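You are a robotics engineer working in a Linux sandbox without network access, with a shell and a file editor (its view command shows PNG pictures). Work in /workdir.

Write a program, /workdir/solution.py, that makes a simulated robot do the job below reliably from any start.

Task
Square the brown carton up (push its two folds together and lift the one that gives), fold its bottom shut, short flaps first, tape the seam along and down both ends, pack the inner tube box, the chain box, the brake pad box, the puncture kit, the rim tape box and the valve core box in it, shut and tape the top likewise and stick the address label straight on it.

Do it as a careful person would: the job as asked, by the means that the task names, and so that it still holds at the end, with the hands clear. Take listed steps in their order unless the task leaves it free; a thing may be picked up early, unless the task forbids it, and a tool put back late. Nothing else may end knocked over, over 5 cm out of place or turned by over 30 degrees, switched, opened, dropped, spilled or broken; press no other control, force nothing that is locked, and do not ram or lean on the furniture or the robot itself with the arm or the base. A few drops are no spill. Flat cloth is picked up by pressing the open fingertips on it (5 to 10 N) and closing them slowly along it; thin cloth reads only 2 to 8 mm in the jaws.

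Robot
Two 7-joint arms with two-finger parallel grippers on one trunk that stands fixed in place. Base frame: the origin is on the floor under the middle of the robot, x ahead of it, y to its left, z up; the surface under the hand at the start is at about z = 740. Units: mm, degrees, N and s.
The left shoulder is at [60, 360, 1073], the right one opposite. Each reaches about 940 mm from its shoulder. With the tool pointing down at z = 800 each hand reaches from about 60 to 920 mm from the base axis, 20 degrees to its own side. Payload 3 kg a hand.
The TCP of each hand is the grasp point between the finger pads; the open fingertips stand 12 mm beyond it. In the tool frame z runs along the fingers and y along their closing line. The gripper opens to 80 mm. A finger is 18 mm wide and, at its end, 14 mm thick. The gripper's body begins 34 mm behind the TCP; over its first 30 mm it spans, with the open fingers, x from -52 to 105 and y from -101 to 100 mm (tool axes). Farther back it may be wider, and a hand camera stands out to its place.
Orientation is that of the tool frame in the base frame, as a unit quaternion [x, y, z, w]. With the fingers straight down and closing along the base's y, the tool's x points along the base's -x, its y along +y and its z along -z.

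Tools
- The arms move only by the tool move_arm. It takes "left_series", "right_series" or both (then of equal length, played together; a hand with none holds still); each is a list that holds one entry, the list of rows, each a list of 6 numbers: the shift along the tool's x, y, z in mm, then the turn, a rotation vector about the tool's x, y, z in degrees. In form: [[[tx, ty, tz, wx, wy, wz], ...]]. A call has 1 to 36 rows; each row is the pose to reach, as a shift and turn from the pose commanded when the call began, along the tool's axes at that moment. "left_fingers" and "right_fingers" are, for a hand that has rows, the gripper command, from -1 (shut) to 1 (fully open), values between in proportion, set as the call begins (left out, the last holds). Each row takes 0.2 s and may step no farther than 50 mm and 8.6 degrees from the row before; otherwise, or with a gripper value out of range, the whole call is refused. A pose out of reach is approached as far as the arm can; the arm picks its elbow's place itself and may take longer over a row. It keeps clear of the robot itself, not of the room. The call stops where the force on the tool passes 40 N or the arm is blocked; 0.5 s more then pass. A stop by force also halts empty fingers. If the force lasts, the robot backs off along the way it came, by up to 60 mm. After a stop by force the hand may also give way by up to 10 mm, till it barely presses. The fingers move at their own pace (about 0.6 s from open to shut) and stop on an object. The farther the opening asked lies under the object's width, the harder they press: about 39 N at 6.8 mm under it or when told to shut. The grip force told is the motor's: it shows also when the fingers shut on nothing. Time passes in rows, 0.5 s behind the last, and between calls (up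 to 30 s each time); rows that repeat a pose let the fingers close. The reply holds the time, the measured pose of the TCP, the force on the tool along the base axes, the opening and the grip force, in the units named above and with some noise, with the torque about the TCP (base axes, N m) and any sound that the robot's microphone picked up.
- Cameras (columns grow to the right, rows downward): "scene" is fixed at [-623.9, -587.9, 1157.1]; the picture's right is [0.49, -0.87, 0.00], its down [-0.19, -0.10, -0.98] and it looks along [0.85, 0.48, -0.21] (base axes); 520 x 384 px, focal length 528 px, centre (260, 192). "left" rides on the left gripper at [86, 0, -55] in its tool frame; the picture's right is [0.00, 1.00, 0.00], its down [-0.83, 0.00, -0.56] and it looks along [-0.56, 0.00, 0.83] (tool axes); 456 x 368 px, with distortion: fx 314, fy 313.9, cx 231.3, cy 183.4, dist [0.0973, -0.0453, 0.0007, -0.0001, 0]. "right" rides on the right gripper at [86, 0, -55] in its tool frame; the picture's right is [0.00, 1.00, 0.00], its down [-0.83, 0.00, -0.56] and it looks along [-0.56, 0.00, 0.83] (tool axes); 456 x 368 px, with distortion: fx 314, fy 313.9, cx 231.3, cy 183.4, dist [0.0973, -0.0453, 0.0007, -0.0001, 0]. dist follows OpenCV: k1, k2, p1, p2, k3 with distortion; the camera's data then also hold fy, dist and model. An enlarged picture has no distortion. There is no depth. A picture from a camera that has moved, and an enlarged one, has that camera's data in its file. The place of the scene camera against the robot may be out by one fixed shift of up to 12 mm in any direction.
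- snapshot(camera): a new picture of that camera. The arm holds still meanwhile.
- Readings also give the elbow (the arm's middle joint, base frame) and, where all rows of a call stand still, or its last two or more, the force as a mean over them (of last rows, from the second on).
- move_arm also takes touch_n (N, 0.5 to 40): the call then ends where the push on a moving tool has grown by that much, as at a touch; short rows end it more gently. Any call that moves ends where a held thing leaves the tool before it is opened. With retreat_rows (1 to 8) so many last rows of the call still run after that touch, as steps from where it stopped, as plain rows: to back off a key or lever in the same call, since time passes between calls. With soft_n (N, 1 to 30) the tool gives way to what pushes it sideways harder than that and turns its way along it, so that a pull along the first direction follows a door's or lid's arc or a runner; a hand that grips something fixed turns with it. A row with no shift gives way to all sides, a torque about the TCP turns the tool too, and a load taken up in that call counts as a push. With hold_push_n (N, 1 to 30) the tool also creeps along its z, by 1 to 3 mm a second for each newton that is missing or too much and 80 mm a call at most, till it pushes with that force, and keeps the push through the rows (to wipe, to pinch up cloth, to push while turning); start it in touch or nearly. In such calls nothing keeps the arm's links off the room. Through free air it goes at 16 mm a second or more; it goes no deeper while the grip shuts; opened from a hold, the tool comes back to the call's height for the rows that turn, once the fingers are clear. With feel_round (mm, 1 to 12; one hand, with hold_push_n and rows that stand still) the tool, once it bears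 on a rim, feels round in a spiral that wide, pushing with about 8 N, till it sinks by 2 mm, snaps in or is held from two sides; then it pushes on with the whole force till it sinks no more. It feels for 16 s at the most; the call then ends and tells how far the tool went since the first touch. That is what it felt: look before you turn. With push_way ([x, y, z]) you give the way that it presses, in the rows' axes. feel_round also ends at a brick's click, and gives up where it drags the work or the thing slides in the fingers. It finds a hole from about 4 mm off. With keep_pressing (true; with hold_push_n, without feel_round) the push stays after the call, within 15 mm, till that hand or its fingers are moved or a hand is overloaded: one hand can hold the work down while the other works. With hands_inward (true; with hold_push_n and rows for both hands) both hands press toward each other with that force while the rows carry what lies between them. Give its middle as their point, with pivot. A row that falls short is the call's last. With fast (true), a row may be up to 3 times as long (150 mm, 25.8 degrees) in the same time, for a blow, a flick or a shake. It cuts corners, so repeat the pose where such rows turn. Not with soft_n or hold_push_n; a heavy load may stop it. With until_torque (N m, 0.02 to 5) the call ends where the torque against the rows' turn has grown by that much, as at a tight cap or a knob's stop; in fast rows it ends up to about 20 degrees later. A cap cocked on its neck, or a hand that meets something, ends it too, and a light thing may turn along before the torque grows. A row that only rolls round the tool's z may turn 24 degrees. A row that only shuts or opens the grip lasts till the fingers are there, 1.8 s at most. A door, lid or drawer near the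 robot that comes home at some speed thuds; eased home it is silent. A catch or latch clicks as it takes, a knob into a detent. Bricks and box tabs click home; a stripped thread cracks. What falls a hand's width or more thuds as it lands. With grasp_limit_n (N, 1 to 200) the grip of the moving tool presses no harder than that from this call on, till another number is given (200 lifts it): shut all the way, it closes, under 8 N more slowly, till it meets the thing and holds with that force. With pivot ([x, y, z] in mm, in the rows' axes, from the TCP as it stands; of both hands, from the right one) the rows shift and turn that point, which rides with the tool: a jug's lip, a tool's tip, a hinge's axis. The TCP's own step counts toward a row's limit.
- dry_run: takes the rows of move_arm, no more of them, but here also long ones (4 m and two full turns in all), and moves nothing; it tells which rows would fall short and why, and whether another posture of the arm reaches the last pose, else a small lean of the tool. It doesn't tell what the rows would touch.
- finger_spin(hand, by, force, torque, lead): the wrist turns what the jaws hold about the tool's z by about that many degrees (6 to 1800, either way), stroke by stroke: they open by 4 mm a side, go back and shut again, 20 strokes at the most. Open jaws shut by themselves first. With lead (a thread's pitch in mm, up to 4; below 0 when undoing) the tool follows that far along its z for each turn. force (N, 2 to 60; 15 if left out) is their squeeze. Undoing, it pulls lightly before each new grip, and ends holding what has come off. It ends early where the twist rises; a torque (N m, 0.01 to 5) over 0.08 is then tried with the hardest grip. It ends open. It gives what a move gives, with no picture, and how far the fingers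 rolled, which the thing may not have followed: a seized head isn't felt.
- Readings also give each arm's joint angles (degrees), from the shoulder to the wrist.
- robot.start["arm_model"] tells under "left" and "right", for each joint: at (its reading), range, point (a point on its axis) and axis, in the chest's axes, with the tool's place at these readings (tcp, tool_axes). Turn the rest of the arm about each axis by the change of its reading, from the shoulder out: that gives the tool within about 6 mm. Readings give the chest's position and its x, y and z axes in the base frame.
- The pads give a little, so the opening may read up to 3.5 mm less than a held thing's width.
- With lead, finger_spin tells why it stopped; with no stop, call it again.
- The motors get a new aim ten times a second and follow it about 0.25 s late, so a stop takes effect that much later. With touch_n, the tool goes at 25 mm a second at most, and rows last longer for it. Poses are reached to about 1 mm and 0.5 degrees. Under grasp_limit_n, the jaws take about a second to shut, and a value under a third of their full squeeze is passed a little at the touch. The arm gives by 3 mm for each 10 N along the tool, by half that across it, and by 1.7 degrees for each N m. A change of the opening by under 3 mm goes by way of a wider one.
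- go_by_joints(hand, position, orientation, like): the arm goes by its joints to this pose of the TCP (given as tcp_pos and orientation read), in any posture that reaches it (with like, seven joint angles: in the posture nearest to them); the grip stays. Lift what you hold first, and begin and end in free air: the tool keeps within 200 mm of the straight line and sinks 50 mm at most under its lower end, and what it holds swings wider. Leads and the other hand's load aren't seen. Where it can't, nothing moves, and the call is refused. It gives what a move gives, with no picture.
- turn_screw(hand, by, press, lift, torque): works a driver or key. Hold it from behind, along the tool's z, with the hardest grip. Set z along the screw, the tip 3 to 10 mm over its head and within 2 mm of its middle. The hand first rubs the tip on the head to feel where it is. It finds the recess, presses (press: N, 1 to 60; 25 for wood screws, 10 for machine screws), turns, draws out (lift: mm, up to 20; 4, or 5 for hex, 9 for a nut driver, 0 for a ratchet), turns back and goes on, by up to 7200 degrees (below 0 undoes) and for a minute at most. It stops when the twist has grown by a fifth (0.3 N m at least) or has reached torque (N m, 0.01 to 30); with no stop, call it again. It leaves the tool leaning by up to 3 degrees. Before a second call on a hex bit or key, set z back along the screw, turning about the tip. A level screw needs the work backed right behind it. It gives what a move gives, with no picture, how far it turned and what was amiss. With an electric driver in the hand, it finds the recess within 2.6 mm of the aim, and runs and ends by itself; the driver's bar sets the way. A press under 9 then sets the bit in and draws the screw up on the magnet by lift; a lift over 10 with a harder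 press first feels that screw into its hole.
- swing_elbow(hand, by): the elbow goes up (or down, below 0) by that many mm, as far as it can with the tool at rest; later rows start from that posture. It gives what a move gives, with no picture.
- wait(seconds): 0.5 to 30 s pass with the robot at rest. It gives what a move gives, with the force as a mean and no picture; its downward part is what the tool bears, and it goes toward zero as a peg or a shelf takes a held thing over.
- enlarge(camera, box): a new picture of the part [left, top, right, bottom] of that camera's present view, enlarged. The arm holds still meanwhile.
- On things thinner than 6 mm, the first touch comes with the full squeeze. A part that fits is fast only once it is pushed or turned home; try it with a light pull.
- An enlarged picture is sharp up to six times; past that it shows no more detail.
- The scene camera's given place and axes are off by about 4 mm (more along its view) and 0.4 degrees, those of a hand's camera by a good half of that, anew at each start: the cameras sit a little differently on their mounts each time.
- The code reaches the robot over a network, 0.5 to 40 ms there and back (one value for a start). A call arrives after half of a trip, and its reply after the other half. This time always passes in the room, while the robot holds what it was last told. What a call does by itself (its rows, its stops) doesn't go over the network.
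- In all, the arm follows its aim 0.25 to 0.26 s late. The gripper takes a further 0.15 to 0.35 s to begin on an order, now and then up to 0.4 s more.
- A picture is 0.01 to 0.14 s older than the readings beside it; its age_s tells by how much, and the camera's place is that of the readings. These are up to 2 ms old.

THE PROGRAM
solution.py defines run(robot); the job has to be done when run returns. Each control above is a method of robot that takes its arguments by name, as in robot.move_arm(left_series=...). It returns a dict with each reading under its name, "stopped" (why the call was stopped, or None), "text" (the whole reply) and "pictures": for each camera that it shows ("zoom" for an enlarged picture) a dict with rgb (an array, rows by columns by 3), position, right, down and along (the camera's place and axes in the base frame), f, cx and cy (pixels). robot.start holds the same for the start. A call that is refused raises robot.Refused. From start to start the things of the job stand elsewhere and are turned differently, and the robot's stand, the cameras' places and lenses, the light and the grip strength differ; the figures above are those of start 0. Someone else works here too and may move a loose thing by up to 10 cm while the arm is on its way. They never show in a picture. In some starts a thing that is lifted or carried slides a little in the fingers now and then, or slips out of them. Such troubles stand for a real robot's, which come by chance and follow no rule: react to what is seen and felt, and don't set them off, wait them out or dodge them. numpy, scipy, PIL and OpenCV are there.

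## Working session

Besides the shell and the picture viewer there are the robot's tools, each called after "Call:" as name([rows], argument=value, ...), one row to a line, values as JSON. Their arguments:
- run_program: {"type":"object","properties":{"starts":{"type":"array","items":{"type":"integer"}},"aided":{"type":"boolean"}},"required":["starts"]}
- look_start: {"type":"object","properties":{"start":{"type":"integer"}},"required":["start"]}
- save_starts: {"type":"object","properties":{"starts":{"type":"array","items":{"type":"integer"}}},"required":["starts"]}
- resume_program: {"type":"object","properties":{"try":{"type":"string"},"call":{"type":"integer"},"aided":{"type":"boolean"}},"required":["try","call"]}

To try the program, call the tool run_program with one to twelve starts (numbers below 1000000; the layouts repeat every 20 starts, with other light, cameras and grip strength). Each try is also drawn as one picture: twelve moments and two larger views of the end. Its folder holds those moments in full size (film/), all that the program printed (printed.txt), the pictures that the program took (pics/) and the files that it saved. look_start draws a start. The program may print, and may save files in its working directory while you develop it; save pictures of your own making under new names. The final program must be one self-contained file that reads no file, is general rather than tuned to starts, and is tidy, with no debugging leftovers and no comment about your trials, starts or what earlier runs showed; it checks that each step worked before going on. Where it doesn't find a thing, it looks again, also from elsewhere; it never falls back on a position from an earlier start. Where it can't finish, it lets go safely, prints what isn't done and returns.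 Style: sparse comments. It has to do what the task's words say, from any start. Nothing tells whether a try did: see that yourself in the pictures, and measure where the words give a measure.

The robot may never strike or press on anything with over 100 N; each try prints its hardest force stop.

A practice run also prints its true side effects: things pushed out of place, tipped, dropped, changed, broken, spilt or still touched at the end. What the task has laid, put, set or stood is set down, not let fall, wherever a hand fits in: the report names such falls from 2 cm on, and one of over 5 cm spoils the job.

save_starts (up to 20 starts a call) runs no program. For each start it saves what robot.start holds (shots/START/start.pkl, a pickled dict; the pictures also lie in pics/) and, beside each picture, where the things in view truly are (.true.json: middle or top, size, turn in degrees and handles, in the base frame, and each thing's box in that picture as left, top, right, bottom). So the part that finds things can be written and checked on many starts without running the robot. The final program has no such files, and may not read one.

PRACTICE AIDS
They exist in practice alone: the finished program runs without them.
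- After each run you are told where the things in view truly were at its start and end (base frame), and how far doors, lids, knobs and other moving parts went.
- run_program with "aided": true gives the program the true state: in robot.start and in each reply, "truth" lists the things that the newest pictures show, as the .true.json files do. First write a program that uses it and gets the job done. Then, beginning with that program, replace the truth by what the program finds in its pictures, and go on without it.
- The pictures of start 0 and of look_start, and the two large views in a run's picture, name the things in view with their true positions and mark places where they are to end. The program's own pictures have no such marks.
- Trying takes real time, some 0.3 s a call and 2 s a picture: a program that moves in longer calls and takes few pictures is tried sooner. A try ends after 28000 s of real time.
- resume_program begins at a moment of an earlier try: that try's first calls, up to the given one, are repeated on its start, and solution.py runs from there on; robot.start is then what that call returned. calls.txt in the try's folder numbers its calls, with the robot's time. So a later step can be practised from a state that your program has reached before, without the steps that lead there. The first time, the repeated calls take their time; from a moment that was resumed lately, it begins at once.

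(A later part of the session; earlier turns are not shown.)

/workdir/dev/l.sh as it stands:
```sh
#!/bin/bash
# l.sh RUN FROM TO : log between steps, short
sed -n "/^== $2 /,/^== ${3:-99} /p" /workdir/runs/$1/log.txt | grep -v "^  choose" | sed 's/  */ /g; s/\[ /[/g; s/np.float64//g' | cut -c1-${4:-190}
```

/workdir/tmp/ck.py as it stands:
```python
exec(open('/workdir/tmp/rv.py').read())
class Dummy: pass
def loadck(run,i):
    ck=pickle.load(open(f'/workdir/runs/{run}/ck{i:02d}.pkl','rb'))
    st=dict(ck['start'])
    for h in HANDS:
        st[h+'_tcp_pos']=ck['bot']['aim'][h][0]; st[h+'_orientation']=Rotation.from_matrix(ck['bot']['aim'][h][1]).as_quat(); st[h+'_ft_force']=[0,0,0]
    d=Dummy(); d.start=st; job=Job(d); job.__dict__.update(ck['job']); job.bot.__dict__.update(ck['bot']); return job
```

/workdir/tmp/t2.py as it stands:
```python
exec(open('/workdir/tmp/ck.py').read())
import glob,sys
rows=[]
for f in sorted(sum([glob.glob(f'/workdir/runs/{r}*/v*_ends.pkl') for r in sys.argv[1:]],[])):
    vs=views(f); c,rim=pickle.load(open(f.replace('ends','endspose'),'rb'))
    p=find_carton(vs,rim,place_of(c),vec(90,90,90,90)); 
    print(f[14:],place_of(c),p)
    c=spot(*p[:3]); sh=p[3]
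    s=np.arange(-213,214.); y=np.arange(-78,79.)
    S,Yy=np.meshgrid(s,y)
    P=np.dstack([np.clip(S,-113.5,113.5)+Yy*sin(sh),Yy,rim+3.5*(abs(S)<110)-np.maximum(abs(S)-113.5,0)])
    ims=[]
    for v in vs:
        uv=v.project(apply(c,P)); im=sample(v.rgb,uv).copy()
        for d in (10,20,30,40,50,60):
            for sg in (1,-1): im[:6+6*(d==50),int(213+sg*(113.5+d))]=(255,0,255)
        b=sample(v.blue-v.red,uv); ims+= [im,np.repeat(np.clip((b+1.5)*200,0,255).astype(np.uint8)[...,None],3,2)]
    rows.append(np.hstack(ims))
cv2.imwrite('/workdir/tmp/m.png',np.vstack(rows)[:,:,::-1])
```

```bash
cd /workdir; cat src/b_arm.py; cat src/a_geom.py
```

```text
# ---------------------------------------------------------------- arms and room

def solid(pose, xs, ys, zs, radius=0):
    """A box in the frame `pose`, widened in x and y by `radius` with round corners."""
    low, high = np.array([xs, ys, zs], float).T
    return mul(pose, ((low + high) / 2, np.eye(3))), (high - low) / 2, radius


def clearance(points, solids):
    """The least distance from the points to the solids, negative inside, 60 at most."""
    least = 60.0
    for (centre, R), half, radius in solids:
        q = np.abs((points - centre) @ R) - half
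        q = q[(q < least + radius).all(1)]
        if len(q):
            flat = np.hypot(*np.maximum(q[:, :2], 0).T) + np.minimum(q[:, :2].max(1), 0) - radius
            d = np.hypot(np.maximum(flat, 0), np.maximum(q[:, 2], 0)) + np.minimum(np.maximum(flat, q[:, 2]), 0)
            least = min(least, d.min())
    return least


def crowding(points, solids, want=15):
    return max(0.0, want - clearance(points, solids)) ** 2 * 45 / want ** 2


def wire(corners, step=11):
    """Points along all lines between the corners."""
    lines = [np.linspace(a, b, int(np.linalg.norm(a - b) / step) + 2) for a, b in itertools.combinations(corners, 2)]
    points = np.vstack(lines)
    return points[np.unique(np.round(points / step), axis=0, return_index=True)[1]]


HAND_PARTS = (np.vstack([block((-22, 22), (-101, 101), (-34,)), block((-30, 30), (-101, 101), (-64, -98))]),
              block((-52, -30), (-22, 22), (-38, -78)),
              np.vstack([block((x,), (-15, 15), (z,)) for x, z in ((89, -51), (105, -64), (70, -58), (90, -85), (30, -73))]),
              disc(0, 0, 50, (-105, -150, -200))[::2])
HAND_POINTS = np.vstack([*HAND_PARTS, *(wire(part, 14) for part in HAND_PARTS[:3])])


def hand_points(pose, gap):
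    fingers = [(x, s * (gap / 2 + y), z) for s in (1, -1) for x in (-9, 0, 9)
               for y, z in ((0, 12), (14, 12), (15, 0), (19, -11), (24, -22))]
    return apply(pose, np.vstack([HAND_POINTS, fingers]))


def choose(options, troubles):
    """Of (cost, option) pairs, the total and option with the least cost plus the sum of troubles(option)."""
    best = np.inf, None
    for cost, option in sorted(options, key=lambda pair: pair[0]):
        if cost >= best[0]:
            break
        for more in troubles(option):
            cost += more
            if cost >= best[0]:
                break
        else:
            best = cost, option
    return best


class Arm:
    """The kinematics of one arm, for many poses at once."""

    def __init__(self, start, hand):
        model, chest = start['arm_model'][hand], vec(*start['chest position'])
        self.at = vec(*model['at'])
        self.low, self.high = np.array(model['range'], float).T
        self.points = np.array(model['point']) + chest
        self.axes = np.array([unit(vec(*a)) for a in model['axis']])
        tool = np.array(model['tool_axes'], float)
        self.tool = vec(*model['tcp']) + chest, frame(tool[2], tool[0])
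        self.shoulder, self.sense = self.points[0], np.sign(self.axes[0][2])

    def forward(self, q):
        R, t, points, axes = np.tile(np.eye(3), (len(q), 1, 1)), np.zeros((len(q), 3)), [], []
        for point, axis, a in zip(self.points, self.axes, (q - self.at).T):
            points.append(R @ point + t)
            axes.append(R @ axis)
            R = R @ rot(axis, a[:, None, None])
            t = points[-1] - R @ point
        return R @ self.tool[0] + t, R @ self.tool[1], np.stack(points, 1), np.stack(axes, 1)

    def leeway(self, pose):
        """The least and the most that the pose may move ahead for the wrist to be at a handy distance from the shoulder."""
        x, y, z = apply(pose, WRIST) - self.shoulder
        return np.sqrt(np.maximum(vec(330, 770) ** 2 - y ** 2 - z ** 2, 0)) - x

    def split(self, pose):
        """The pose as the arm's bearing, a tilt from the vertical and a twist within the last joint's range."""
        z = pose[1][:, 2]
        towards = bearing(apply(pose, WRIST) - self.shoulder)
        tilt = vec(z[1], -z[0], 0) / np.sinc(np.arccos(np.clip(-z[2], -1, 1)) / np.pi)
        twist = bearing(Rotation.from_rotvec(-tilt).apply(-pose[1][:, 0]))
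        middle = towards + 45 * self.sense
        return towards, tilt, middle + wrap(twist - middle)

    def descend(self, poses, seeds, aside=None, steps=22, bend=20):
        """Joint angles for the poses by the least change from the seeds, as the robot itself picks them, and their strain.

        The strain is zero with room to spare; it grows near a joint's end and where the wrist is bent by less than `bend`.
        aside: how far the elbow is to stand to the left of its highest place."""
        q = np.clip(np.array(seeds, float), self.low + 1, self.high - 1)
        goal, turn = np.array([p for p, _ in poses]), np.array([R for _, R in poses])
        for _ in range(steps):
            p, R, points, axes = self.forward(q)
            error = np.hstack([(goal - p) / 300, Rotation.from_matrix(turn @ R.transpose(0, 2, 1)).as_rotvec()])
            J = np.concatenate([np.cross(axes, p[:, None] - points) / 300, axes], 2)
            miss = 300 * np.linalg.norm(error, axis=1)
            if aside is not None:
                left = np.cross(Z, points[:, 5] - self.shoulder)
                left /= 900 * np.linalg.norm(left, axis=1, keepdims=True)
                J = np.dstack([J, np.cross(axes, points[:, 3:4] - points) @ left[..., None] * (np.arange(7) < 3)[:, None]])
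                error = np.column_stack([error, np.divide(aside, 900) - ((points[:, 3] - self.shoulder) * left).sum(1)])
            step = (J @ np.linalg.solve(J.transpose(0, 2, 1) @ J + 1e-3 * np.eye(J.shape[2]), error[..., None]))[..., 0]
            step *= 0.35 / np.maximum(np.abs(step).max(1, keepdims=True), 0.35)
            q = np.clip(q + np.degrees(step), self.low + 1, self.high - 1)
        bent = np.hypot(np.maximum(q[:, 5] * cos(q[:, 4]), 0), q[:, 5] * sin(q[:, 4])) if aside is not None else np.abs(q[:, 5])
        spare = np.column_stack([q - self.low, self.high - q, (q[:, 3] - 35) / 2, 172 - q[:, 3], 10 + (bent - bend) / 2]).min(1)
        return q, np.maximum(10 - spare, 0) ** 2 / 3 + 8 * np.maximum(miss - 1.5, 0)

    def postures(self, poses, aside=0):
        return self.descend(poses, [(self.sense * b, 0, 0, 120, 0, 60, self.sense * (b - t)) for b, _, t in map(self.split, poses)], aside)

    def solve(self, poses):
        """Joint angles and strain for each pose, with the elbow up where that will do and else swung aside."""
        q, strain = self.postures(poses)
        for aside in (-110, 110):
            hard = np.flatnonzero(strain > 8)
            if len(hard):
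                other, more = self.descend([poses[i] for i in hard], q[hard], aside)
                better = more + 8 < strain[hard]
                q[hard[better]], strain[hard[better]] = other[better], more[better] + 8
        return q, strain

    def follow(self, q, poses):
        """The worst strain on the way through the poses, for each of the postures q at the first one."""
        worst = np.zeros(len(q))
        for a, b in zip(poses, poses[1:]):
            for pose in rows_between(a, b, 40, 7):
                before, (q, strain) = q, self.descend([pose] * len(q), q, steps=4, bend=10)
                # A shoulder that has to swing round fast pulls the hand off its path.
                worst = np.maximum(worst, strain + np.maximum(np.abs(q - before)[:, 0] - 9, 0) ** 2 / 2)
        return worst

    def strain(self, poses):
        return self.solve(poses)[1]


class Robot:
    """Moves the hands along poses in the base frame and takes pictures."""

    def __init__(self, robot):
        self.robot, self.reply = robot, robot.start
        self.arm = {h: Arm(robot.start, h) for h in HANDS}
        self.aim = {h: self.pose(h) for h in HANDS}
        self.above = TABLE + 130
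        self.stuck = set()

    def pose(self, hand):
        return vec(*self.reply[hand + '_tcp_pos']), Rotation.from_quat(self.reply[hand + '_orientation']).as_matrix()

    def force(self, hand):
        return vec(*self.reply[hand + '_ft_force'])

    def gap(self, hand):
        return self.reply[hand + '_finger_gap']

    def heard(self, sound):
        return any(sound in line for line in self.reply['text'].splitlines() if line.startswith('heard'))

    def series(self, hand, poses):
        local = [mul(inv(self.aim[hand]), pose) for pose in poses]
        return [[np.r_[p, Rotation.from_matrix(R).as_rotvec(degrees=True)].tolist() for p, R in local]]

    def settle(self, hand):
        """Takes the hand's aim from where it stands, allowing for how the arm gives under load."""
        (p, R), force = self.pose(hand), self.force(hand)
        self.aim[hand] = p - R @ (R.T @ force * (0.15, 0.15, 0.3)) * (np.linalg.norm(force) > 2), R

    def move(self, left=None, right=None, gaps=None, step=40, turn=7.5, hold=0, **options):
        """Moves the hands together through a pose or a list of poses.

        gaps: the opening of both moving hands, or a dict by hand."""
        ways = {h: w if isinstance(w, list) else [w] for h, w in zip(HANDS, (left, right)) if w is not None}
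        if not isinstance(gaps, dict):
            gaps = {} if gaps is None else dict.fromkeys(ways, gaps)
        ways = {h: [self.aim[h]] + ways.get(h, [self.aim[h]]) for h in {**ways, **gaps}}
        rows = {h: [] for h in ways}
        for i in range(max(map(len, ways.values())) - 1):
            legs = {h: (w[min(i, len(w) - 1)], w[min(i + 1, len(w) - 1)]) for h, w in ways.items()}
            n = max(paces(a, b, step, turn) for a, b in legs.values()) or int(i == 0)
            for h, (a, b) in legs.items():
                rows[h] += [between(a, b, (k + 1) / n) for k in range(n)]
        rows = {h: r + r[-1:] * hold for h, r in rows.items()}
        while any(rows.values()):
            n = min([k for h, r in rows.items() for k, (_, R) in enumerate(r) if angle(self.aim[h][1].T @ R) > 170] + [36])
            call = {h + '_fingers': float(np.clip(gap / 40 - 1, -1, 1)) for h, gap in gaps.items()}
            for h, r in rows.items():
                call[h + '_series'] = self.series(h, r[:n])
                self.aim[h], rows[h] = r[:n][-1], r[n:]
            self.reply = self.robot.move_arm(**call, **options)
            short = [h for h in rows if np.linalg.norm(self.pose(h)[0] - self.aim[h][0]) > 14
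                     or angle(self.pose(h)[1].T @ self.aim[h][1]) > 6]
            if self.reply['stopped'] or short:
                for h in HANDS if self.reply['stopped'] else short:
                    self.settle(h)
                if not self.reply['stopped']:
                    self.stuck.update(short)
                    raise Short(f'the {short[0]} hand fell short of a pose')
                if 'touch_n' in options and 'left the tool' not in self.reply['stopped']:
                    return
                self.check()

    def check(self):
        if self.reply['stopped']:
            raise (Dropped if 'left the tool' in self.reply['stopped'] else Failed)(self.reply['stopped'])

    def go(self, hand, pose, seed=None):
        """Goes to a pose by the joints, into the posture that the arm's model picks or the one nearest to a seed."""
        q = (self.arm[hand].solve([pose]) if seed is None else self.arm[hand].descend([pose], [seed]))[0][0]
        try:
            self.reply = self.robot.go_by_joints(hand=hand, position=pose[0].tolist(), like=q.tolist(),
                                                 orientation=Rotation.from_matrix(pose[1]).as_quat().tolist())
        except self.robot.Refused as refusal:
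            raise Short(str(refusal))
        self.settle(hand)
        self.stuck.discard(hand)
        self.check()

    def unwind(self, hand):
        """Undoes the twist that an upper arm gathers over many moves."""
        if abs(self.reply[hand + '_joint angles'][2]) > 20:
            with contextlib.suppress(Short):
                self.go(hand, self.aim[hand])

    def lifted(self, pose, more=0):
        return up(pose, max(0, self.above + more - hand_points(pose, 80)[:, 2].min()))

    def prepare(self, hand, poses):
        """Swings the elbow beforehand, in free air, if the arm would come near its limits on the way through the poses."""
        arm, over = self.arm[hand], self.lifted(self.aim[hand], 30)
        asides = vec(0, -50, 50, -100, 100, -160, 160)
        present = arm.follow([self.reply[hand + '_joint angles']], [self.aim[hand], *poses])[0] + 50 * (hand in self.stuck)
        if present > 5:
            q = arm.postures([over] * len(asides), asides)[0]
            costs = arm.follow(q, [over, *poses]) + np.abs(asides) / 50 + 3
            if costs.min() < present:
                with contextlib.suppress(Short):
                    self.move(**{hand: over})
                    self.go(hand, over, q[costs.argmin()])

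    def routes(self, goals):
        """By hand, poses on the way to its goal that keep every part of it over the level `above`."""
        ways = {}
        for hand, goal in goals.items():
            ends = [np.r_[pose[0], tilt, twist] for pose in (self.aim[hand], goal) for _, tilt, twist in [self.arm[hand].split(pose)]]
            ways[hand] = [self.lifted((v[:3], Rotation.from_rotvec(v[3:6]).as_matrix() @ rot(Z, v[6]) @ DOWN))
                          for v in np.linspace(*ends, 4)]
        if len(ways) == 2 and max(angle(way[0][1].T @ way[-1][1]) for way in ways.values()) > 20:
            # The hands turn only while they are well apart.
            apart = [(apply(a, -70 * Z) - apply(b, -70 * Z)) * (1, 1, 0) for a, b in zip(*ways.values())]
            push = [unit(d) * max(0, 320 - np.linalg.norm(d)) / 2 for d in apart]
            ways = {hand: [way[0], *(shift(pose, side * d) for pose, d in zip(way, push)), way[-1]]
                    for (hand, way), side in zip(ways.items(), (1, -1))}
        for k in range(1, len(ways[hand]) - 1):
            least, most = np.array([self.arm[hand].leeway(way[k]) for hand, way in ways.items()]).T
            ahead = max(least.max(), min(0, most.min()))
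            for way in ways.values():
                way[k] = shift(way[k], ahead * X)
        return ways

    def travel(self, left=None, right=None, gaps=None, then=None):
        """Moves the hands through free air: up, across and down.

        then: by hand, poses that have to be reached afterwards."""
        goals = {hand: goal for hand, goal in zip(HANDS, (left, right)) if goal is not None}
        for hand in goals:
            self.settle(hand)
        if any(np.hypot(*(goal[0] - self.aim[hand][0])[:2]) > 25 or angle(self.aim[hand][1].T @ goal[1]) > 10
               for hand, goal in goals.items()):
            ways = self.routes(goals)
            try:
                self.move(**ways, gaps=gaps, step=48, turn=8.4)
            except Short:
                for hand, way in ways.items():
                    self.go(hand, up(way[-2], 60), self.arm[hand].solve(way[-1:])[0][0])
                self.move(**{hand: way[-1] for hand, way in ways.items()}, gaps=gaps)
            gaps = None
        for hand, poses in (then or {}).items():
            self.prepare(hand, [goals[hand], *poses])
        if gaps is not None or any(np.linalg.norm(goal[0] - self.aim[hand][0]) > 0.5 for hand, goal in goals.items()):
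            self.move(**goals, gaps=gaps)

    def look(self, hand):
        picture = self.robot.snapshot(camera=hand)['pictures'][hand]
        other = HANDS[hand == 'left']
        tool, gap = self.pose(other), self.gap(other)
        hidden = [apply(tool, part * 1.1) for part in (*HAND_PARTS, block((-12, 12), (-gap / 2 - 20, gap / 2 + 20), (-34, 14)))]
        return View(picture, self.pose(hand), self.gap(hand), hidden)

"""Squares, packs, tapes and labels a carton with two arms, guided by the hand cameras."""
import contextlib
import functools
import itertools

import cv2
import numpy as np
from scipy.spatial.transform import Rotation

TABLE = 740.0
HANDS = ('left', 'right')
X, Y, Z = np.eye(3)
WRIST = -207 * Z


class Failed(Exception):
    """A step did not work; the text says what went wrong."""


class Short(Failed):
    """An arm does not reach a pose."""


class Unseen(Failed):
    """A thing does not show in any picture."""


class Dropped(Failed):
    """A thing has slipped out of the fingers."""


# ---------------------------------------------------------------- geometry
# A pose is a pair (position, rotation matrix); angles are in degrees.

def vec(*v):
    return np.array(v, float)


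def unit(v):
    return v / np.linalg.norm(v)


def sin(a):
    return np.sin(np.radians(a))


def cos(a):
    return np.cos(np.radians(a))


def wrap(a, period=360):
    return (a + period / 2) % period - period / 2


def heading(a):
    return vec(cos(a), sin(a), 0)


def bearing(v):
    return np.degrees(np.arctan2(v[1], v[0]))


def skew(a):
    return np.array([[0, -a[2], a[1]], [a[2], 0, -a[0]], [-a[1], a[0], 0]])


def rot(axis, a):
    k = skew(axis)
    return np.eye(3) + sin(a) * k + (1 - cos(a)) * k @ k


def angle(R):
    return np.degrees(np.arccos(np.clip((np.trace(R) - 1) / 2, -1, 1)))


def frame(z, x):
    z = unit(z)
    x = unit(x - z * (x @ z))
    return np.column_stack([x, skew(z) @ x, z])


def lean(out, a):
    """Tool pointing down with its camera toward `out` and its wrist leaning that way by `a`."""
    return frame(-Z * cos(a) - out * sin(a), out * cos(a) - Z * sin(a))


def spot(x, y, yaw, z=TABLE):
    return vec(x, y, z), rot(Z, yaw)


def mul(a, b):
    return a[0] + a[1] @ b[0], a[1] @ b[1]


def inv(a):
    return -a[1].T @ a[0], a[1].T


def apply(pose, points):
    return pose[0] + np.asarray(points, float) @ pose[1].T


def shift(pose, d):
    return pose[0] + d, pose[1]


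def up(pose, d):
    return shift(pose, d * Z)


def at_height(pose, z):
    return up(pose, z - pose[0][2])


def is_near(a, b, distance, turn):
    return np.linalg.norm(a[0] - b[0]) < distance and angle(a[1].T @ b[1]) < turn


def between(a, b, k, about=(0, 0, 0)):
    """The pose at the share k of the way from a to b; its point `about` goes straight."""
    turn = Rotation.from_matrix(a[1].T @ b[1]).as_rotvec()
    return touch((1 - k) * apply(a, about) + k * apply(b, about), a[1] @ Rotation.from_rotvec(k * turn).as_matrix(), about)


def paces(a, b, step, turn):
    return int(max(np.linalg.norm(b[0] - a[0]) / step, angle(a[1].T @ b[1]) / turn) + 0.999)


def rows_between(a, b, step, turn):
    n = paces(a, b, step, turn)
    return [between(a, b, (k + 1) / n) for k in range(n)]


def eased(a, b, n=12):
    """Hand poses from a to b that start and end slowly, the wrist going straight."""
    return [between(a, b, (1 - cos(180 * (k + 1) / n)) / 2, WRIST) for k in range(n)]


def touch(p, R, at=(0, 0, 12)):
    """The pose that puts the tool's point `at` on p."""
    return p - R @ vec(*at), R


def rest(R, y0, y1, p, n):
    """The pose in which the fingertips between tool y0 and y1 lie on the plane (p, n), over p."""
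    tips = np.array([(x, y, 12) for x in (-9, 9) for y in (y0, y1)]) @ R.T
    mid = tips.mean(0)
    return p - mid + n * (mid @ n - (tips @ n).min()), R


def block(xs, ys, zs):
    return np.array(list(itertools.product(xs, ys, zs)), float)


def disc(x, y, r, zs):
    return np.array([(x + r * cos(a), y + r * sin(a), z) for a in range(0, 360, 15) for z in zs])


DOWN = lean(-X, 0)
```

```bash
cd /workdir; dev/l.sh 091_start362 7 9 200 | grep -v "^ \[\|^\[" | tail -42; python3 tmp/t2.py 091_start342 091_start344 091_start345 091_start352 091_start354 091_start355 091_start356 091_start357 091_start359 091_start361 091_start362 2>&1 | tail -3
```

```text
 plan [380. -44. 90.] cost 58.3 2.2s
 170 move 284s l [477 297 1068] F[-1. 0. -0.2] g80 [19, -12, -30, 137, 45, 80, -129] r [420 9 1067] F[0.8 0.7 0. ] g80 [38, -15, 5, 145, 88, 30, -111] 
 171 move 286s l [476 296 850] F[-0.6 -0.6 0.2] g80 r [421 9 848] F[-0.1 -0.1 0.2] g80 
 172 move 288s l [473 279 850] F[-0.3 6.3 -0.9] g80 r [426 26 848] F[-0.3 -5.1 0. ] g80 
 173 move 289s l [473 278 850] F[0.4 10.5 -0.7] g80 r [426 26 848] F[-0.8 -11.1 -1.1] g80 
 174 move 290s l [472 279 850] F[2. 12.8 -1.3] g80 r [426 26 848] F[-1. -12.9 -1. ] g80 
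 175 move 298s l [411 144 930] F[0.9 14.3 -0.7] g80 [21, 14, -19, 151, 90, 94, -40] r [394 -107 929] F[-1. -13.7 -0.5] g80 [13, 10, -4, 157, 103, 88, -43] 
 176 move 301s l [382 85 937] F[0.4 14.7 -0.2] g80 [32, -6, -8, 158, 98, 55, 31] r [380 -171 935] F[-1.4 -15. -1.3] g80 [11, -10, -4, 162, 84, 63, 30] 
 177 move 303s l [381 85 832] F[1.3 13.1 1.2] g80 r [380 -172 830] F[-1.4 -13.1 -0.7] g80 
 178 move 304s l [382 85 825] F[0.3 16.7 2.2] g80 r [380 -171 826] F[-2.6 -12.6 8.3] g80 
 179 move 306s l [381 109 825] F[-0.3 0.6 -0.4] g80 r [380 -196 823] F[0.1 0.1 0.1] g80 
 180 move 312s l [381 120 1083] F[0. 0.7 -0.6] g80 [33, -28, 1, 145, 8, 60, -45] r [380 -208 1083] F[-0.4 0. 0. ] g80 [20, -36, 2, 151, 9, 64, -58] 
 181 move 313s l [381 121 1106] F[0.4 -0.8 -0.1] g80 r [381 -210 1106] F[0.3 0.1 -1.3] g80 
 183 find_carton [382.8 -44.9 90.5 0.8 -5. 1.9 1.3 0.3] 0.2s
== 8 open the top flaps (call 183, 313s)
 184 move 318s l [324 -46 961] F[-0.4 0.5 -0.4] g26 [-16, -22, 79, 148, -5, 25, 70] r [443 -45 960] F[0.7 0. 0.1] g26 [34, 12, 0, 119, 15, 73, -154] 
 185 move 319s l [324 -46 909] F[-0.1 1. 1.4] g26 r [443 -44 908] F[-1. 0.4 0.8] g26 
 186 move 322s l [255 -48 833] F[-0.3 0.3 5.4] g26 [-54, -21, 126, 150, 9, 14, 67] r [514 -42 834] F[0.4 1.1 5.3] g26 [35, 28, -2, 116, 12, 50, -156] 
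 187 move 324s l [265 -47 891] F[0.2 0.2 0.3] g26 r [503 -43 890] F[0.8 0.8 -0.5] g26 
 188 move 328s l [381 51 959] F[0.5 -0.6 -0.1] g26 [60, -12, -17, 155, 42, 24, -84] r [382 -141 960] F[0.3 0.3 0.7] g26 [35, -21, -5, 162, 43, 32, -96] 
 189 move 328s l [381 51 900] F[-0.5 -0.8 3.1] g26 r [383 -141 900] F[1. 0.8 0.8] g26 
 190 move 330s l [382 70 902] F[-0.4 -2.9 2.4] g26 [63, -4, -20, 155, 54, 19, -97] r [384 -161 902] F[-0.8 2.1 2.6] g26 [38, -11, -8, 162, 50, 25, -105] stopped in row 4 (left hand): the force on the 
PRINT open the top flaps: stopped in row 4 (left hand): the force on the tool passed its limit at 40 N (the readings are from after the stop); the commanded pose is now the measured one
 191 move 331s r [383 -170 985] F[1.2 0. -0.5] g26 
 192 move 333s l [382 79 984] F[-0.2 -0.8 -0.6] g26 
 193 move 335s l [382 122 1106] F[-0.5 -1. -0.6] g80 r [384 -210 1106] F[0.3 0.2 -0.2] g80 
 195 find_carton [390.6 -22.9 92.8 -0.5 -10.7 -4. -60.1 -62.3] 0.8s
 196 move 340s l [330 -28 960] F[0.4 -0.2 0.2] g26 [-11, -20, 72, 150, -12, 26, 76] r [448 -18 959] F[0.4 -0.3 0.4] g26 [30, 15, 7, 114, 13, 74, -152] 
 197 move 341s l [331 -28 990] F[0.4 -0.6 -0.8] g26 
 198 go_b 344s l [330 -26 990] F[-0.4 -0.4 0.3] g26 [60, -10, 0, 146, -41, 38, 94] 
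 199 move 345s l [331 -25 906] F[0.2 -0.1 0.9] g26 r [448 -19 907] F[0.6 0. -0.1] g26 
 200 move 348s l [261 -28 831] F[1.5 0.9 5.3] g26 [60, 10, 2, 149, -47, 19, 108] r [518 -15 833] F[-1.1 0.7 6.2] g26 [31, 31, 4, 111, 7, 51, -153] 
 201 move 350s l [271 -28 890] F[1.3 0. 1. ] g26 r [508 -16 888] F[0. 0.4 -0.1] g26 
 202 move 354s l [385 72 960] F[0.4 0.2 0. ] g26 [98, -30, -69, 159, -17, 18, -42] r [395 -118 961] F[-0.7 0.4 0.1] g26 [30, -16, 2, 157, 46, 34, -99] 
 203 move 355s l [386 72 990] F[0. -0.1 -0.3] g26 
 204 go_b 357s l [386 72 990] F[0.6 0.2 0.4] g26 [39, -18, 0, 156, 42, 30, -83] 
 205 move 358s l [386 73 900] F[-0.2 -1.2 1.3] g26 r [395 -118 902] F[0.2 0.4 0.6] g26 
 206 move 362s l [383 137 825] F[0.3 0.1 3.9] g26 [40, 7, 0, 156, 62, 13, -107] r [399 -182 827] F[-0.6 -0.3 3.4] g26 [28, 5, 2, 158, 54, 16, -114] 
 207 move 364s l [384 121 891] F[-0.3 0.3 -0.7] g26 r [397 -167 892] F[1.5 0. -1.1] g26 
 208 move 366s l [390 144 1106] F[0. -0.6 -0.6] g80 r [392 -189 1105] F[0.3 0.1 -0.5] g80 
 210 find_carton [389.3 -22. 92.9 0.1 -71.6 -67.2 -62.3 -65. ] 0.9s
== 9 pack the puncture kit (call 210, 366s)
091_start361/v412_ends.pkl [533.2  24.   16.3] [535.4  25.4  15.9  -1.8  89.7  90.1  86.3  88.8]
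091_start362/v155_ends.pkl [447.4 152.9  16. ] [448.2 153.5  17.3   2.3  89.8  91.4  97.1  96.3]
091_start362/v415_ends.pkl [470.2 107.6  17.9] [468.8 109.2  19.    1.3  88.4  89.5  91.6  90.5]
```

View /workdir/tmp/m.png

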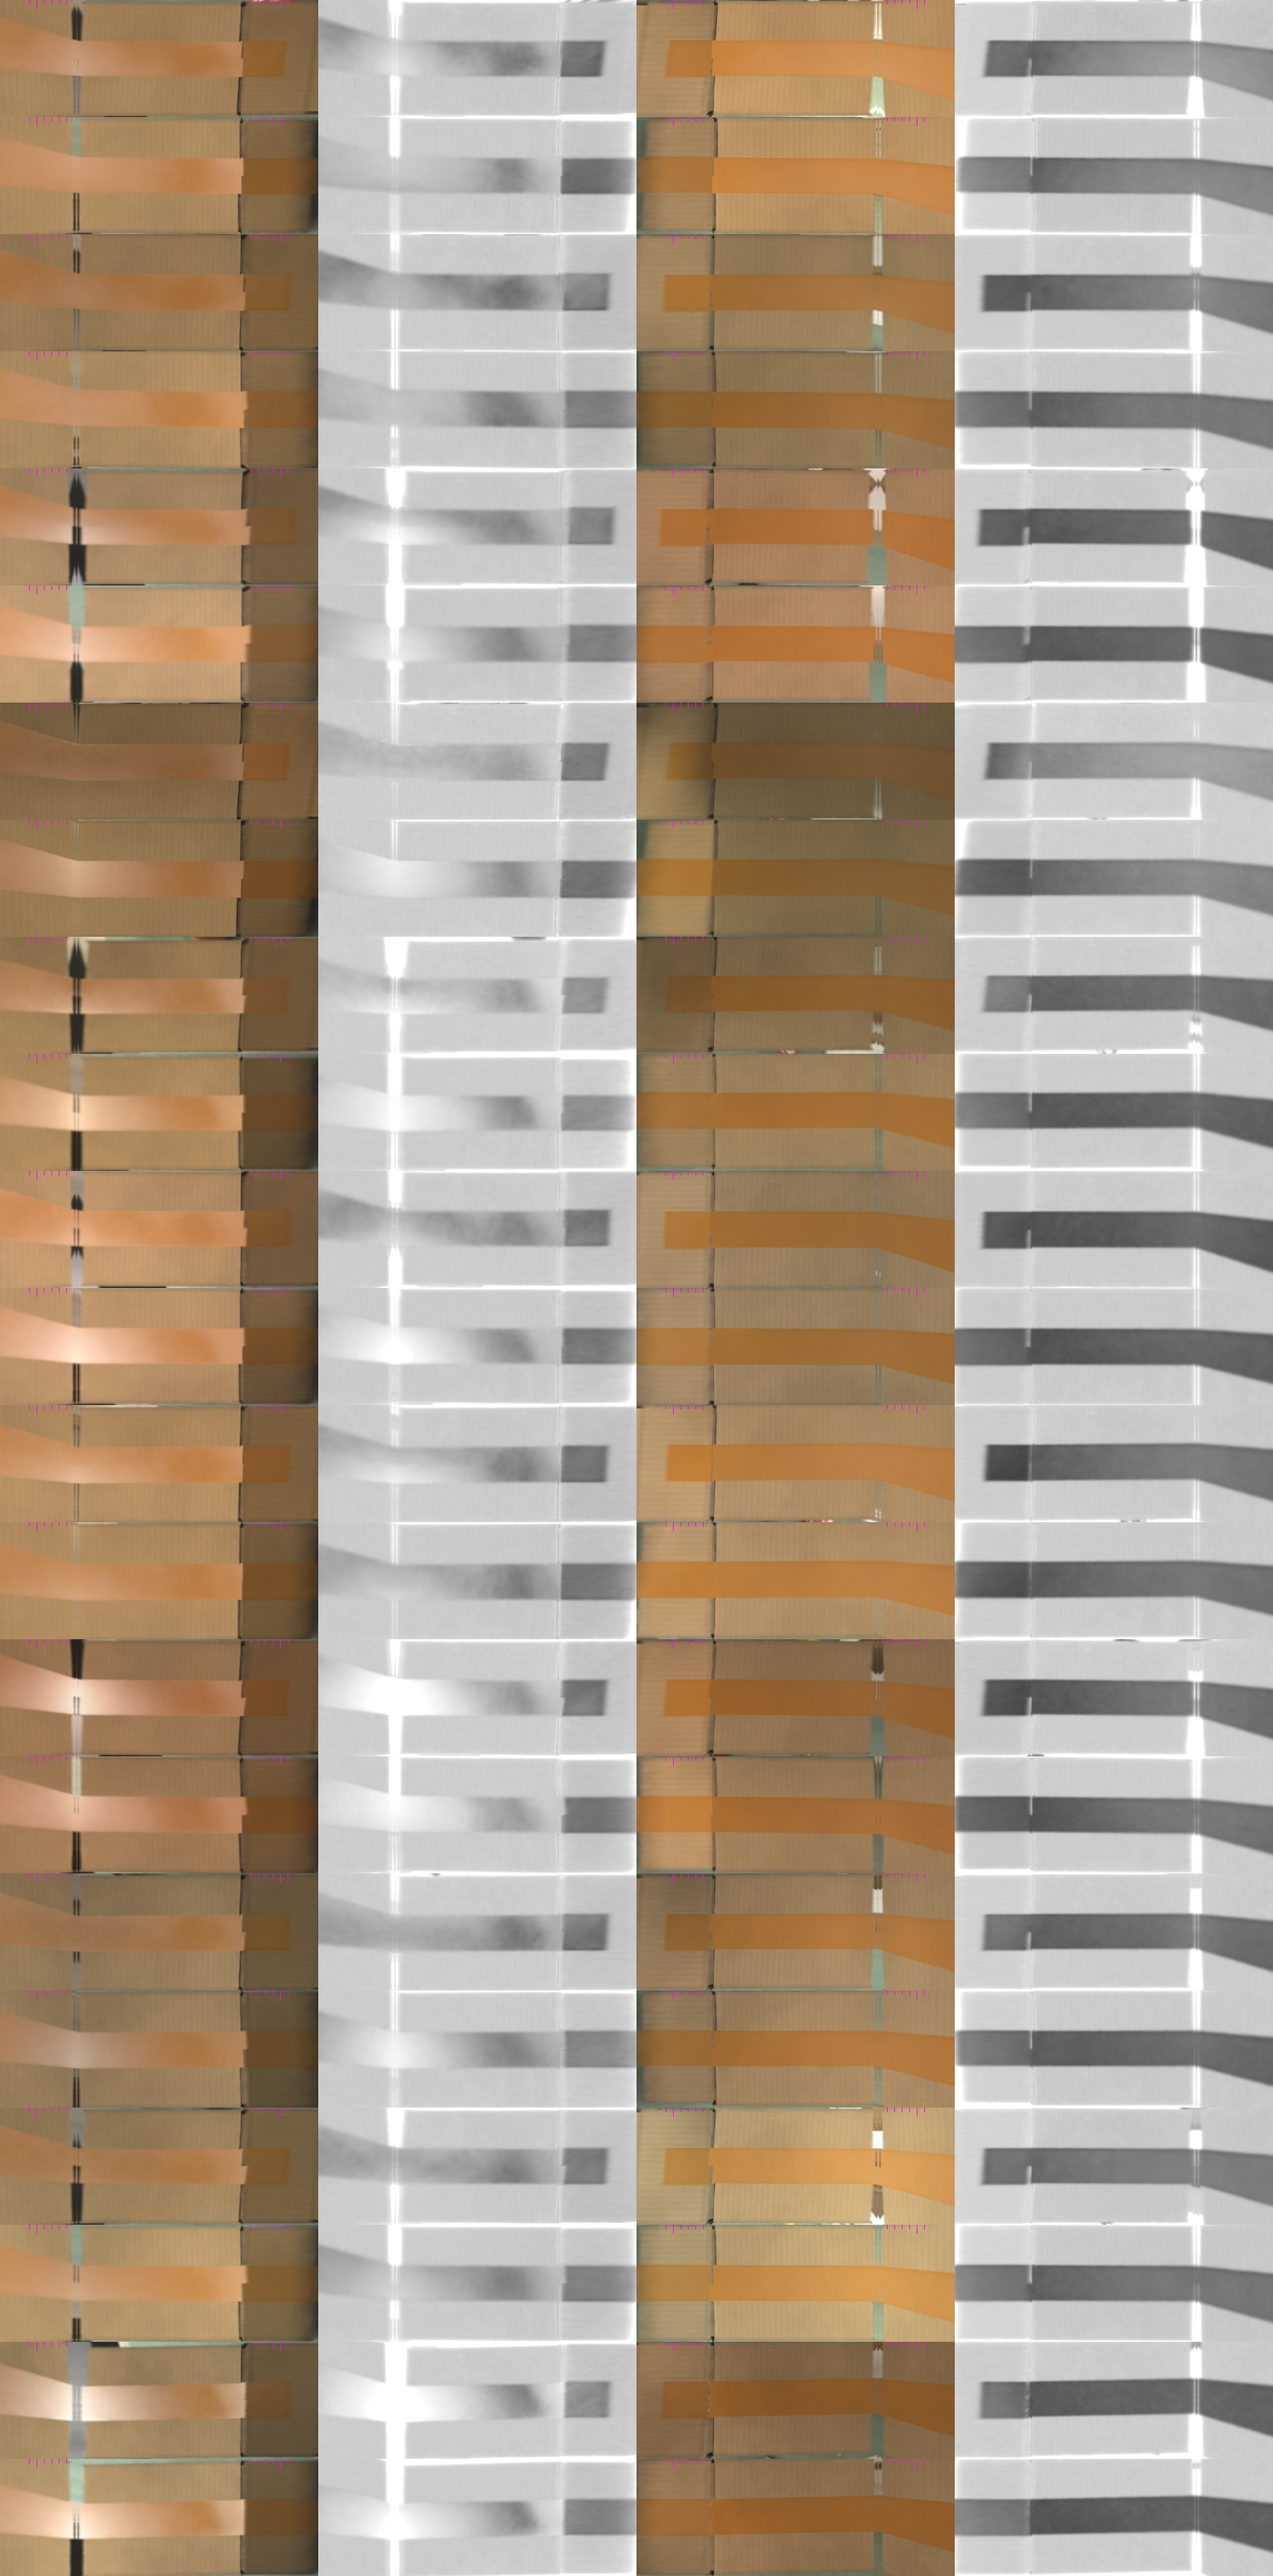

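```bash
cd /workdir; cp -r src tmp/src_091; awk 'length>120{print FILENAME":"FNR": "$0}' src/*.py; cat dev/b.py | head -70; cat tmp/ed.py
```

```text
src/a_geom.py:122:     return touch((1 - k) * apply(a, about) + k * apply(b, about), a[1] @ Rotation.from_rotvec(k * turn).as_matrix(), about)
src/b_arm.py:36:               np.vstack([block((x,), (-15, 15), (z,)) for x, z in ((89, -51), (105, -64), (70, -58), (90, -85), (30, -73))]),
src/b_arm.py:85:         """The least and the most that the pose may move ahead for the wrist to be at a handy distance from the shoulder."""
src/b_arm.py:99:         """Joint angles for the poses by the least change from the seeds, as the robot itself picks them, and their strain.
src/b_arm.py:101:         The strain is zero with room to spare; it grows near a joint's end and where the wrist is bent by less than `bend`.
src/b_arm.py:113:                 J = np.dstack([J, np.cross(axes, points[:, 3:4] - points) @ left[..., None] * (np.arange(7) < 3)[:, None]])
src/b_arm.py:118:         bent = np.hypot(np.maximum(q[:, 5] * cos(q[:, 4]), 0), q[:, 5] * sin(q[:, 4])) if aside is not None else np.abs(q[:, 5])
src/b_arm.py:119:         spare = np.column_stack([q - self.low, self.high - q, (q[:, 3] - 35) / 2, 172 - q[:, 3], 10 + (bent - bend) / 2]).min(1)
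src/b_arm.py:123:         return self.descend(poses, [(self.sense * b, 0, 0, 120, 0, 60, self.sense * (b - t)) for b, _, t in map(self.split, poses)], aside)
src/b_arm.py:197:             n = min([k for h, r in rows.items() for k, (_, R) in enumerate(r) if angle(self.aim[h][1].T @ R) > 170] + [36])
src/b_arm.py:241:         """Swings the elbow beforehand, in free air, if the arm would come near its limits on the way through the poses."""
src/b_arm.py:244:         present = arm.follow([self.reply[hand + '_joint angles']], [self.aim[hand], *poses])[0] + 50 * (hand in self.stuck)
src/b_arm.py:257:             ends = [np.r_[pose[0], tilt, twist] for pose in (self.aim[hand], goal) for _, tilt, twist in [self.arm[hand].split(pose)]]
src/b_arm.py:299:         hidden = [apply(tool, part * 1.1) for part in (*HAND_PARTS, block((-12, 12), (-gap / 2 - 20, gap / 2 + 20), (-34, 14)))]
src/d_things.py:95:         for merit, p in find(views, box_score(hue), model, np.arange(0, 180, 12.), near, 330 if near is None else 240, 9, 3):
src/d_things.py:121:         more, q = find(views, lambda v: v.card, lambda q: model((*q, shear)), near[2] + np.arange(-24, 25, 6.), near, 130)[0]
src/d_things.py:160:         merit, p = find(views, red_score, lambda q: gun_model((*q, tilt, -tilt)), np.arange(-180, 180, 6.), near, 400 if near is None else 260)[0]
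src/d_things.py:165:         q, share = max((fit(sights, match(tilt)[1], (20, 20, 10, 10, 10), (24, 16, 10, 7, 5, 4, 3, 3)) for tilt in (8, 16, 24)), key=lambda pair: pair[1])
src/e_poses.py:42:     return [(a, np.interp(a, (35, 60, 80, 100, 130), (0, 17, 28, 35, 42)), np.interp(a, (11, 25, 60, 90), (press, press / 2, 2, 1)))
src/e_poses.py:49:     return np.array([CREASE + x * X + k * fold for x in np.linspace(-127, 127, 12) for k in np.linspace(0, 1, 10) for fold in folds])
src/e_poses.py:89:     return rest(lean(out, np.interp(a, (0, 40), (27, 15))), -27, 27, hinge + (HINGE[kind][3] - 20) * along - off * face, -face)
src/e_poses.py:196:         self.go(*self.at + length * vec(-out[1], out[0]) + np.clip(back, -3, 6) * out, self.tilt if tilt is None else tilt, **pace)
src/f_job.py:125:             self.goods[name] = self.seek(name, lambda views: find_box(views, name, lambda p: self.is_free(p, name)), *scans)
src/f_job.py:136:                       solid(gun, (-175, -60), (15, 75), (-30, -26)), solid(gun, (-105, -105), (57, 57), (-30, 28), 52.5)]
src/f_job.py:160:         places = [spot(x, y, yaw) for x in np.arange(max(self.edge + 60, 380), 660, 22) for y in range(-132, 201, 22) for yaw in yaws]
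src/f_job.py:162:                                  + max(0, self.edge + 5 - apply(place, FOOT)[:, 0].min()) / 6, place) for place in places], work, more=more)
src/f_job.py:184:         places = [mul(flat, spot(dx, dy, turn, 0)) for dx in range(-150, 151, 25) for dy in range(-175, -24, 25) for turn in range(-63, 64, 9)]
src/f_job.py:185:         places = [(np.linalg.norm(place[0] - apply(flat, -80 * Y)) / 60 + angle(place[1].T @ flat[1]) / 40 + askew(place, hands_at(flat)) / 12
src/f_job.py:188:         work = joined(both(on_fold, (*touches, *LOWERING[0]), (*touches, *LOWERING[-1])), both(on_tube, (-18, (-30, -30))))
src/f_job.py:189:         passing = [(a, np.vstack([underside(a, tip), *(hand_points(on_fold(side, *touches, a, tip, 0), 50 - 30 * side) for side in (1, -1))]))
src/f_job.py:192:                                lambda place: max(crowding(apply(sliding(flat, place, a), points), solids, 8) for a, points in passing))
src/f_job.py:201:         return choose([(abs(x + 10) / 30 + abs(twist) / 15, (x, twist)) for x in (-40, -25, -10, 15, 40) for twist in (-50, -25, 0, 25, 50)], crowded)
src/f_job.py:208:                        [gun_ready(rim), *(taping(rim, *case) for case in ((150, 30, 0), (140, -52, 0), (-127, -60, 56), (-160, 83, 20)))]])
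src/f_job.py:214:             return (crowding(hand, [solid(place, (-114, 114), (-79, 79), (0, rim + 60))], 20) + crowding(apply(place, gun), solids)
src/f_job.py:261:             return {hand: [mul(place, on_flat(side, press)) for place in places] for hand, side, press in zip(hands, (1, -1), presses)}
src/f_job.py:263:         bot.travel(**{hand: poses[0] for hand, poses in on(presses - 25, self.flat).items()}, gaps=80, then=on(presses, *way))
src/f_job.py:375:             return {hand: [mul(sliding(flat, tube, case[0] + 90 * slid), on_fold(side, *touches, *case)) for case in cases]
src/f_job.py:382:         if self.troubled < 2 and (share < 0.3 or (np.abs((seen - place_of(flat))[:2] @ flat[1][:2, :2]) > (25, 12)).any()):
src/f_job.py:404:         p = self.seek('squared carton', lambda views: find_tube(views, place_of(self.tube)), *self.around(self.tube, 157))
src/f_job.py:437:         work = joined(carried(both(on_tube, (-15, rolls)), standing)[::order], both(on_short, (self.rim, 0), (self.rim, 170)),
src/f_job.py:443:         held = self.clamp(tube, lambda side, press: on_tube(side, press, rolls), [*way[::4], mul(goal, standing)], hands, 72, 20)[::order]
src/f_job.py:480:             bot.travel(mul(carton, on_shorts(40)), mul(carton, on_long(-1, rim, begin[1], 0, 30)), gaps={'left': 80, 'right': 60},
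src/f_job.py:536:         rising, sinking = ([on_tail(q, a) for a in range(0, 66, 5)] + [shift(on_tail(q, 90), 90 * Z - 170 * heading(q[2]))] for q in (p, goal))
src/f_job.py:549:         cramped = self.troubled > 1 or clearance(hand_points(self.gun_grasp(self.gun), 66), [feeder_solid(self.label)]) < 2
src/f_job.py:570:             return mul(up((head[0], head[1] @ rot(Y, a)), 2 + a / 10), between(held, straight, np.interp(a - pitch, (6, 22), (0, 1))))
src/f_job.py:578:         arcs = [(height / 20, [up(pose, height * sin(9 * k) ** 2) for k, pose in enumerate(way, 1)]) for height in range(0, 121, 30)]
src/f_job.py:579:         self.bot.move(right=choose(arcs, lambda arc: [crowding(np.vstack([apply(pose, GUN_POINTS) for pose in arc[2:-4]]), solids, 35)])[1])
src/f_job.py:688:             return carried(both(on_end, (press, END_GRIP, tilt)), up(carton, {0: END_GRIP - 190, 1: -11 - END_GRIP}.get(k, 0)))
src/f_job.py:689:         self.carry(self.plan(self.carton, range(78, 103, 12), joined(both(on_end, (-20, self.rim - 27, 15)), turning(0), turning(0.5))))
src/f_job.py:691:         work = joined(turning(1), both(in_flap, ('long', 0, 12), ('long', 115), ('short', 0, 12), ('short', 120)), both(on_short, (rim, SPLAYED, 0, 20), (rim, 135)),
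src/f_job.py:722:         cases = list(itertools.product((0, 90, 180, 270) if size[0] == size[1] else (90, 270), (0, -8, 8, -15, 15), pitches))
src/f_job.py:723:         poses = [mul((vec(*p[:2], TABLE + size[2] / 2), rot(Z, p[2] + turn) @ rot(Y, roll)), box_grasp(name, size, pitch))
src/f_job.py:735:                                       lambda option: [crowding(option[1], solids), abs(arm.split(option[0])[2] - twist) / 200])
src/f_job.py:743:                                          lambda views, near: find_box(views, name, lambda p: self.is_free(p, name), near, fallen),
src/f_job.py:744:                                          functools.partial(self.plan_grasp, name), 150 if fallen else 45, min(80, self.goods[name][4] + 16))
src/f_job.py:764:             yield crowding(hand_points(push(side)[-1], p[4] + 18), solids) + self.bot.arm['left'].strain(push(side)).max()
src/f_job.py:823:             self.label = self.seek('address label', lambda views: find_label(views, self.label), lambda: over_label(260), lambda: over_label(400))
src/f_job.py:841:             self.stuck_at = self.seek('address label', lambda views: find_label(views, place_of(self.carton), TABLE + LID),
src/f_job.py:872:             return [mul(spot(*self.stuck_at[:2], yaw), rest(lean(Y, 0), -19, 19, vec(x, 0, LID + dz), Z)) for dz in heights]
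src/f_job.py:914:         return [('find the things', self.survey), ('square the carton', self.square), ('stand it bottom up', self.stand_up),
src/f_job.py:915:                 ('fold the short bottom flaps', self.fold_shorts), ('move it within reach of the tape gun', self.to_station),
src/f_job.py:920:                 ('fold the short top flaps', self.fold_shorts), ('move it within reach of the tape gun', self.to_station),
"""b.py [final] [last=N] [v=N] [from=TRY:STEP] [x=file]"""
import sys,glob,base64,pickle
o=dict((a.split('=')+[''])[:2] for a in sys.argv[1:])
src=''.join(open(f).read() for f in sorted(glob.glob('/workdir/src/[a-z]_*.py')))
if 'final' not in o:
    res=''
    if 'from' in o:
        t,i=o['from'].split(':'); d=glob.glob('/workdir/runs/%s*'%t); assert len(d)==1,d
        raw=open('%s/ck%02d.pkl'%(d[0],int(i)),'rb').read(); res=base64.b64encode(raw).decode(); print('try',d[0].split('/')[-1],'call',pickle.loads(raw)['n'])
    src+='\nRESUME=%r\nLAST=%s\nVERBOSE=%s\n'%(res,o.get('last',99),o.get('v',1))+open('/workdir/dev/wrap.py').read()
    if 'x' in o: src+=open(o['x']).read()
open('/workdir/solution.py','w').write(src); compile(src,'s','exec')
def _p(f): return f if f.startswith('/') else '/workdir/src/'+f
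def sub(f,a,b):
    f=_p(f); s=open(f).read(); assert s.count(a)==1,(f,a,s.count(a)); open(f,'w').write(s.replace(a,b))
def cut(f,a,b,new):
    f=_p(f); s=open(f).read(); assert s.count(a)==1,(f,a,s.count(a)); i=s.index(a); j=s.index(b,i+1) if b else len(s); open(f,'w').write(s[:i]+new+s[j:])
F,E,D,C,B,A=['/workdir/src/'+n for n in ('f_job.py','e_poses.py','d_things.py','c_vision.py','b_arm.py','a_geom.py')]
```

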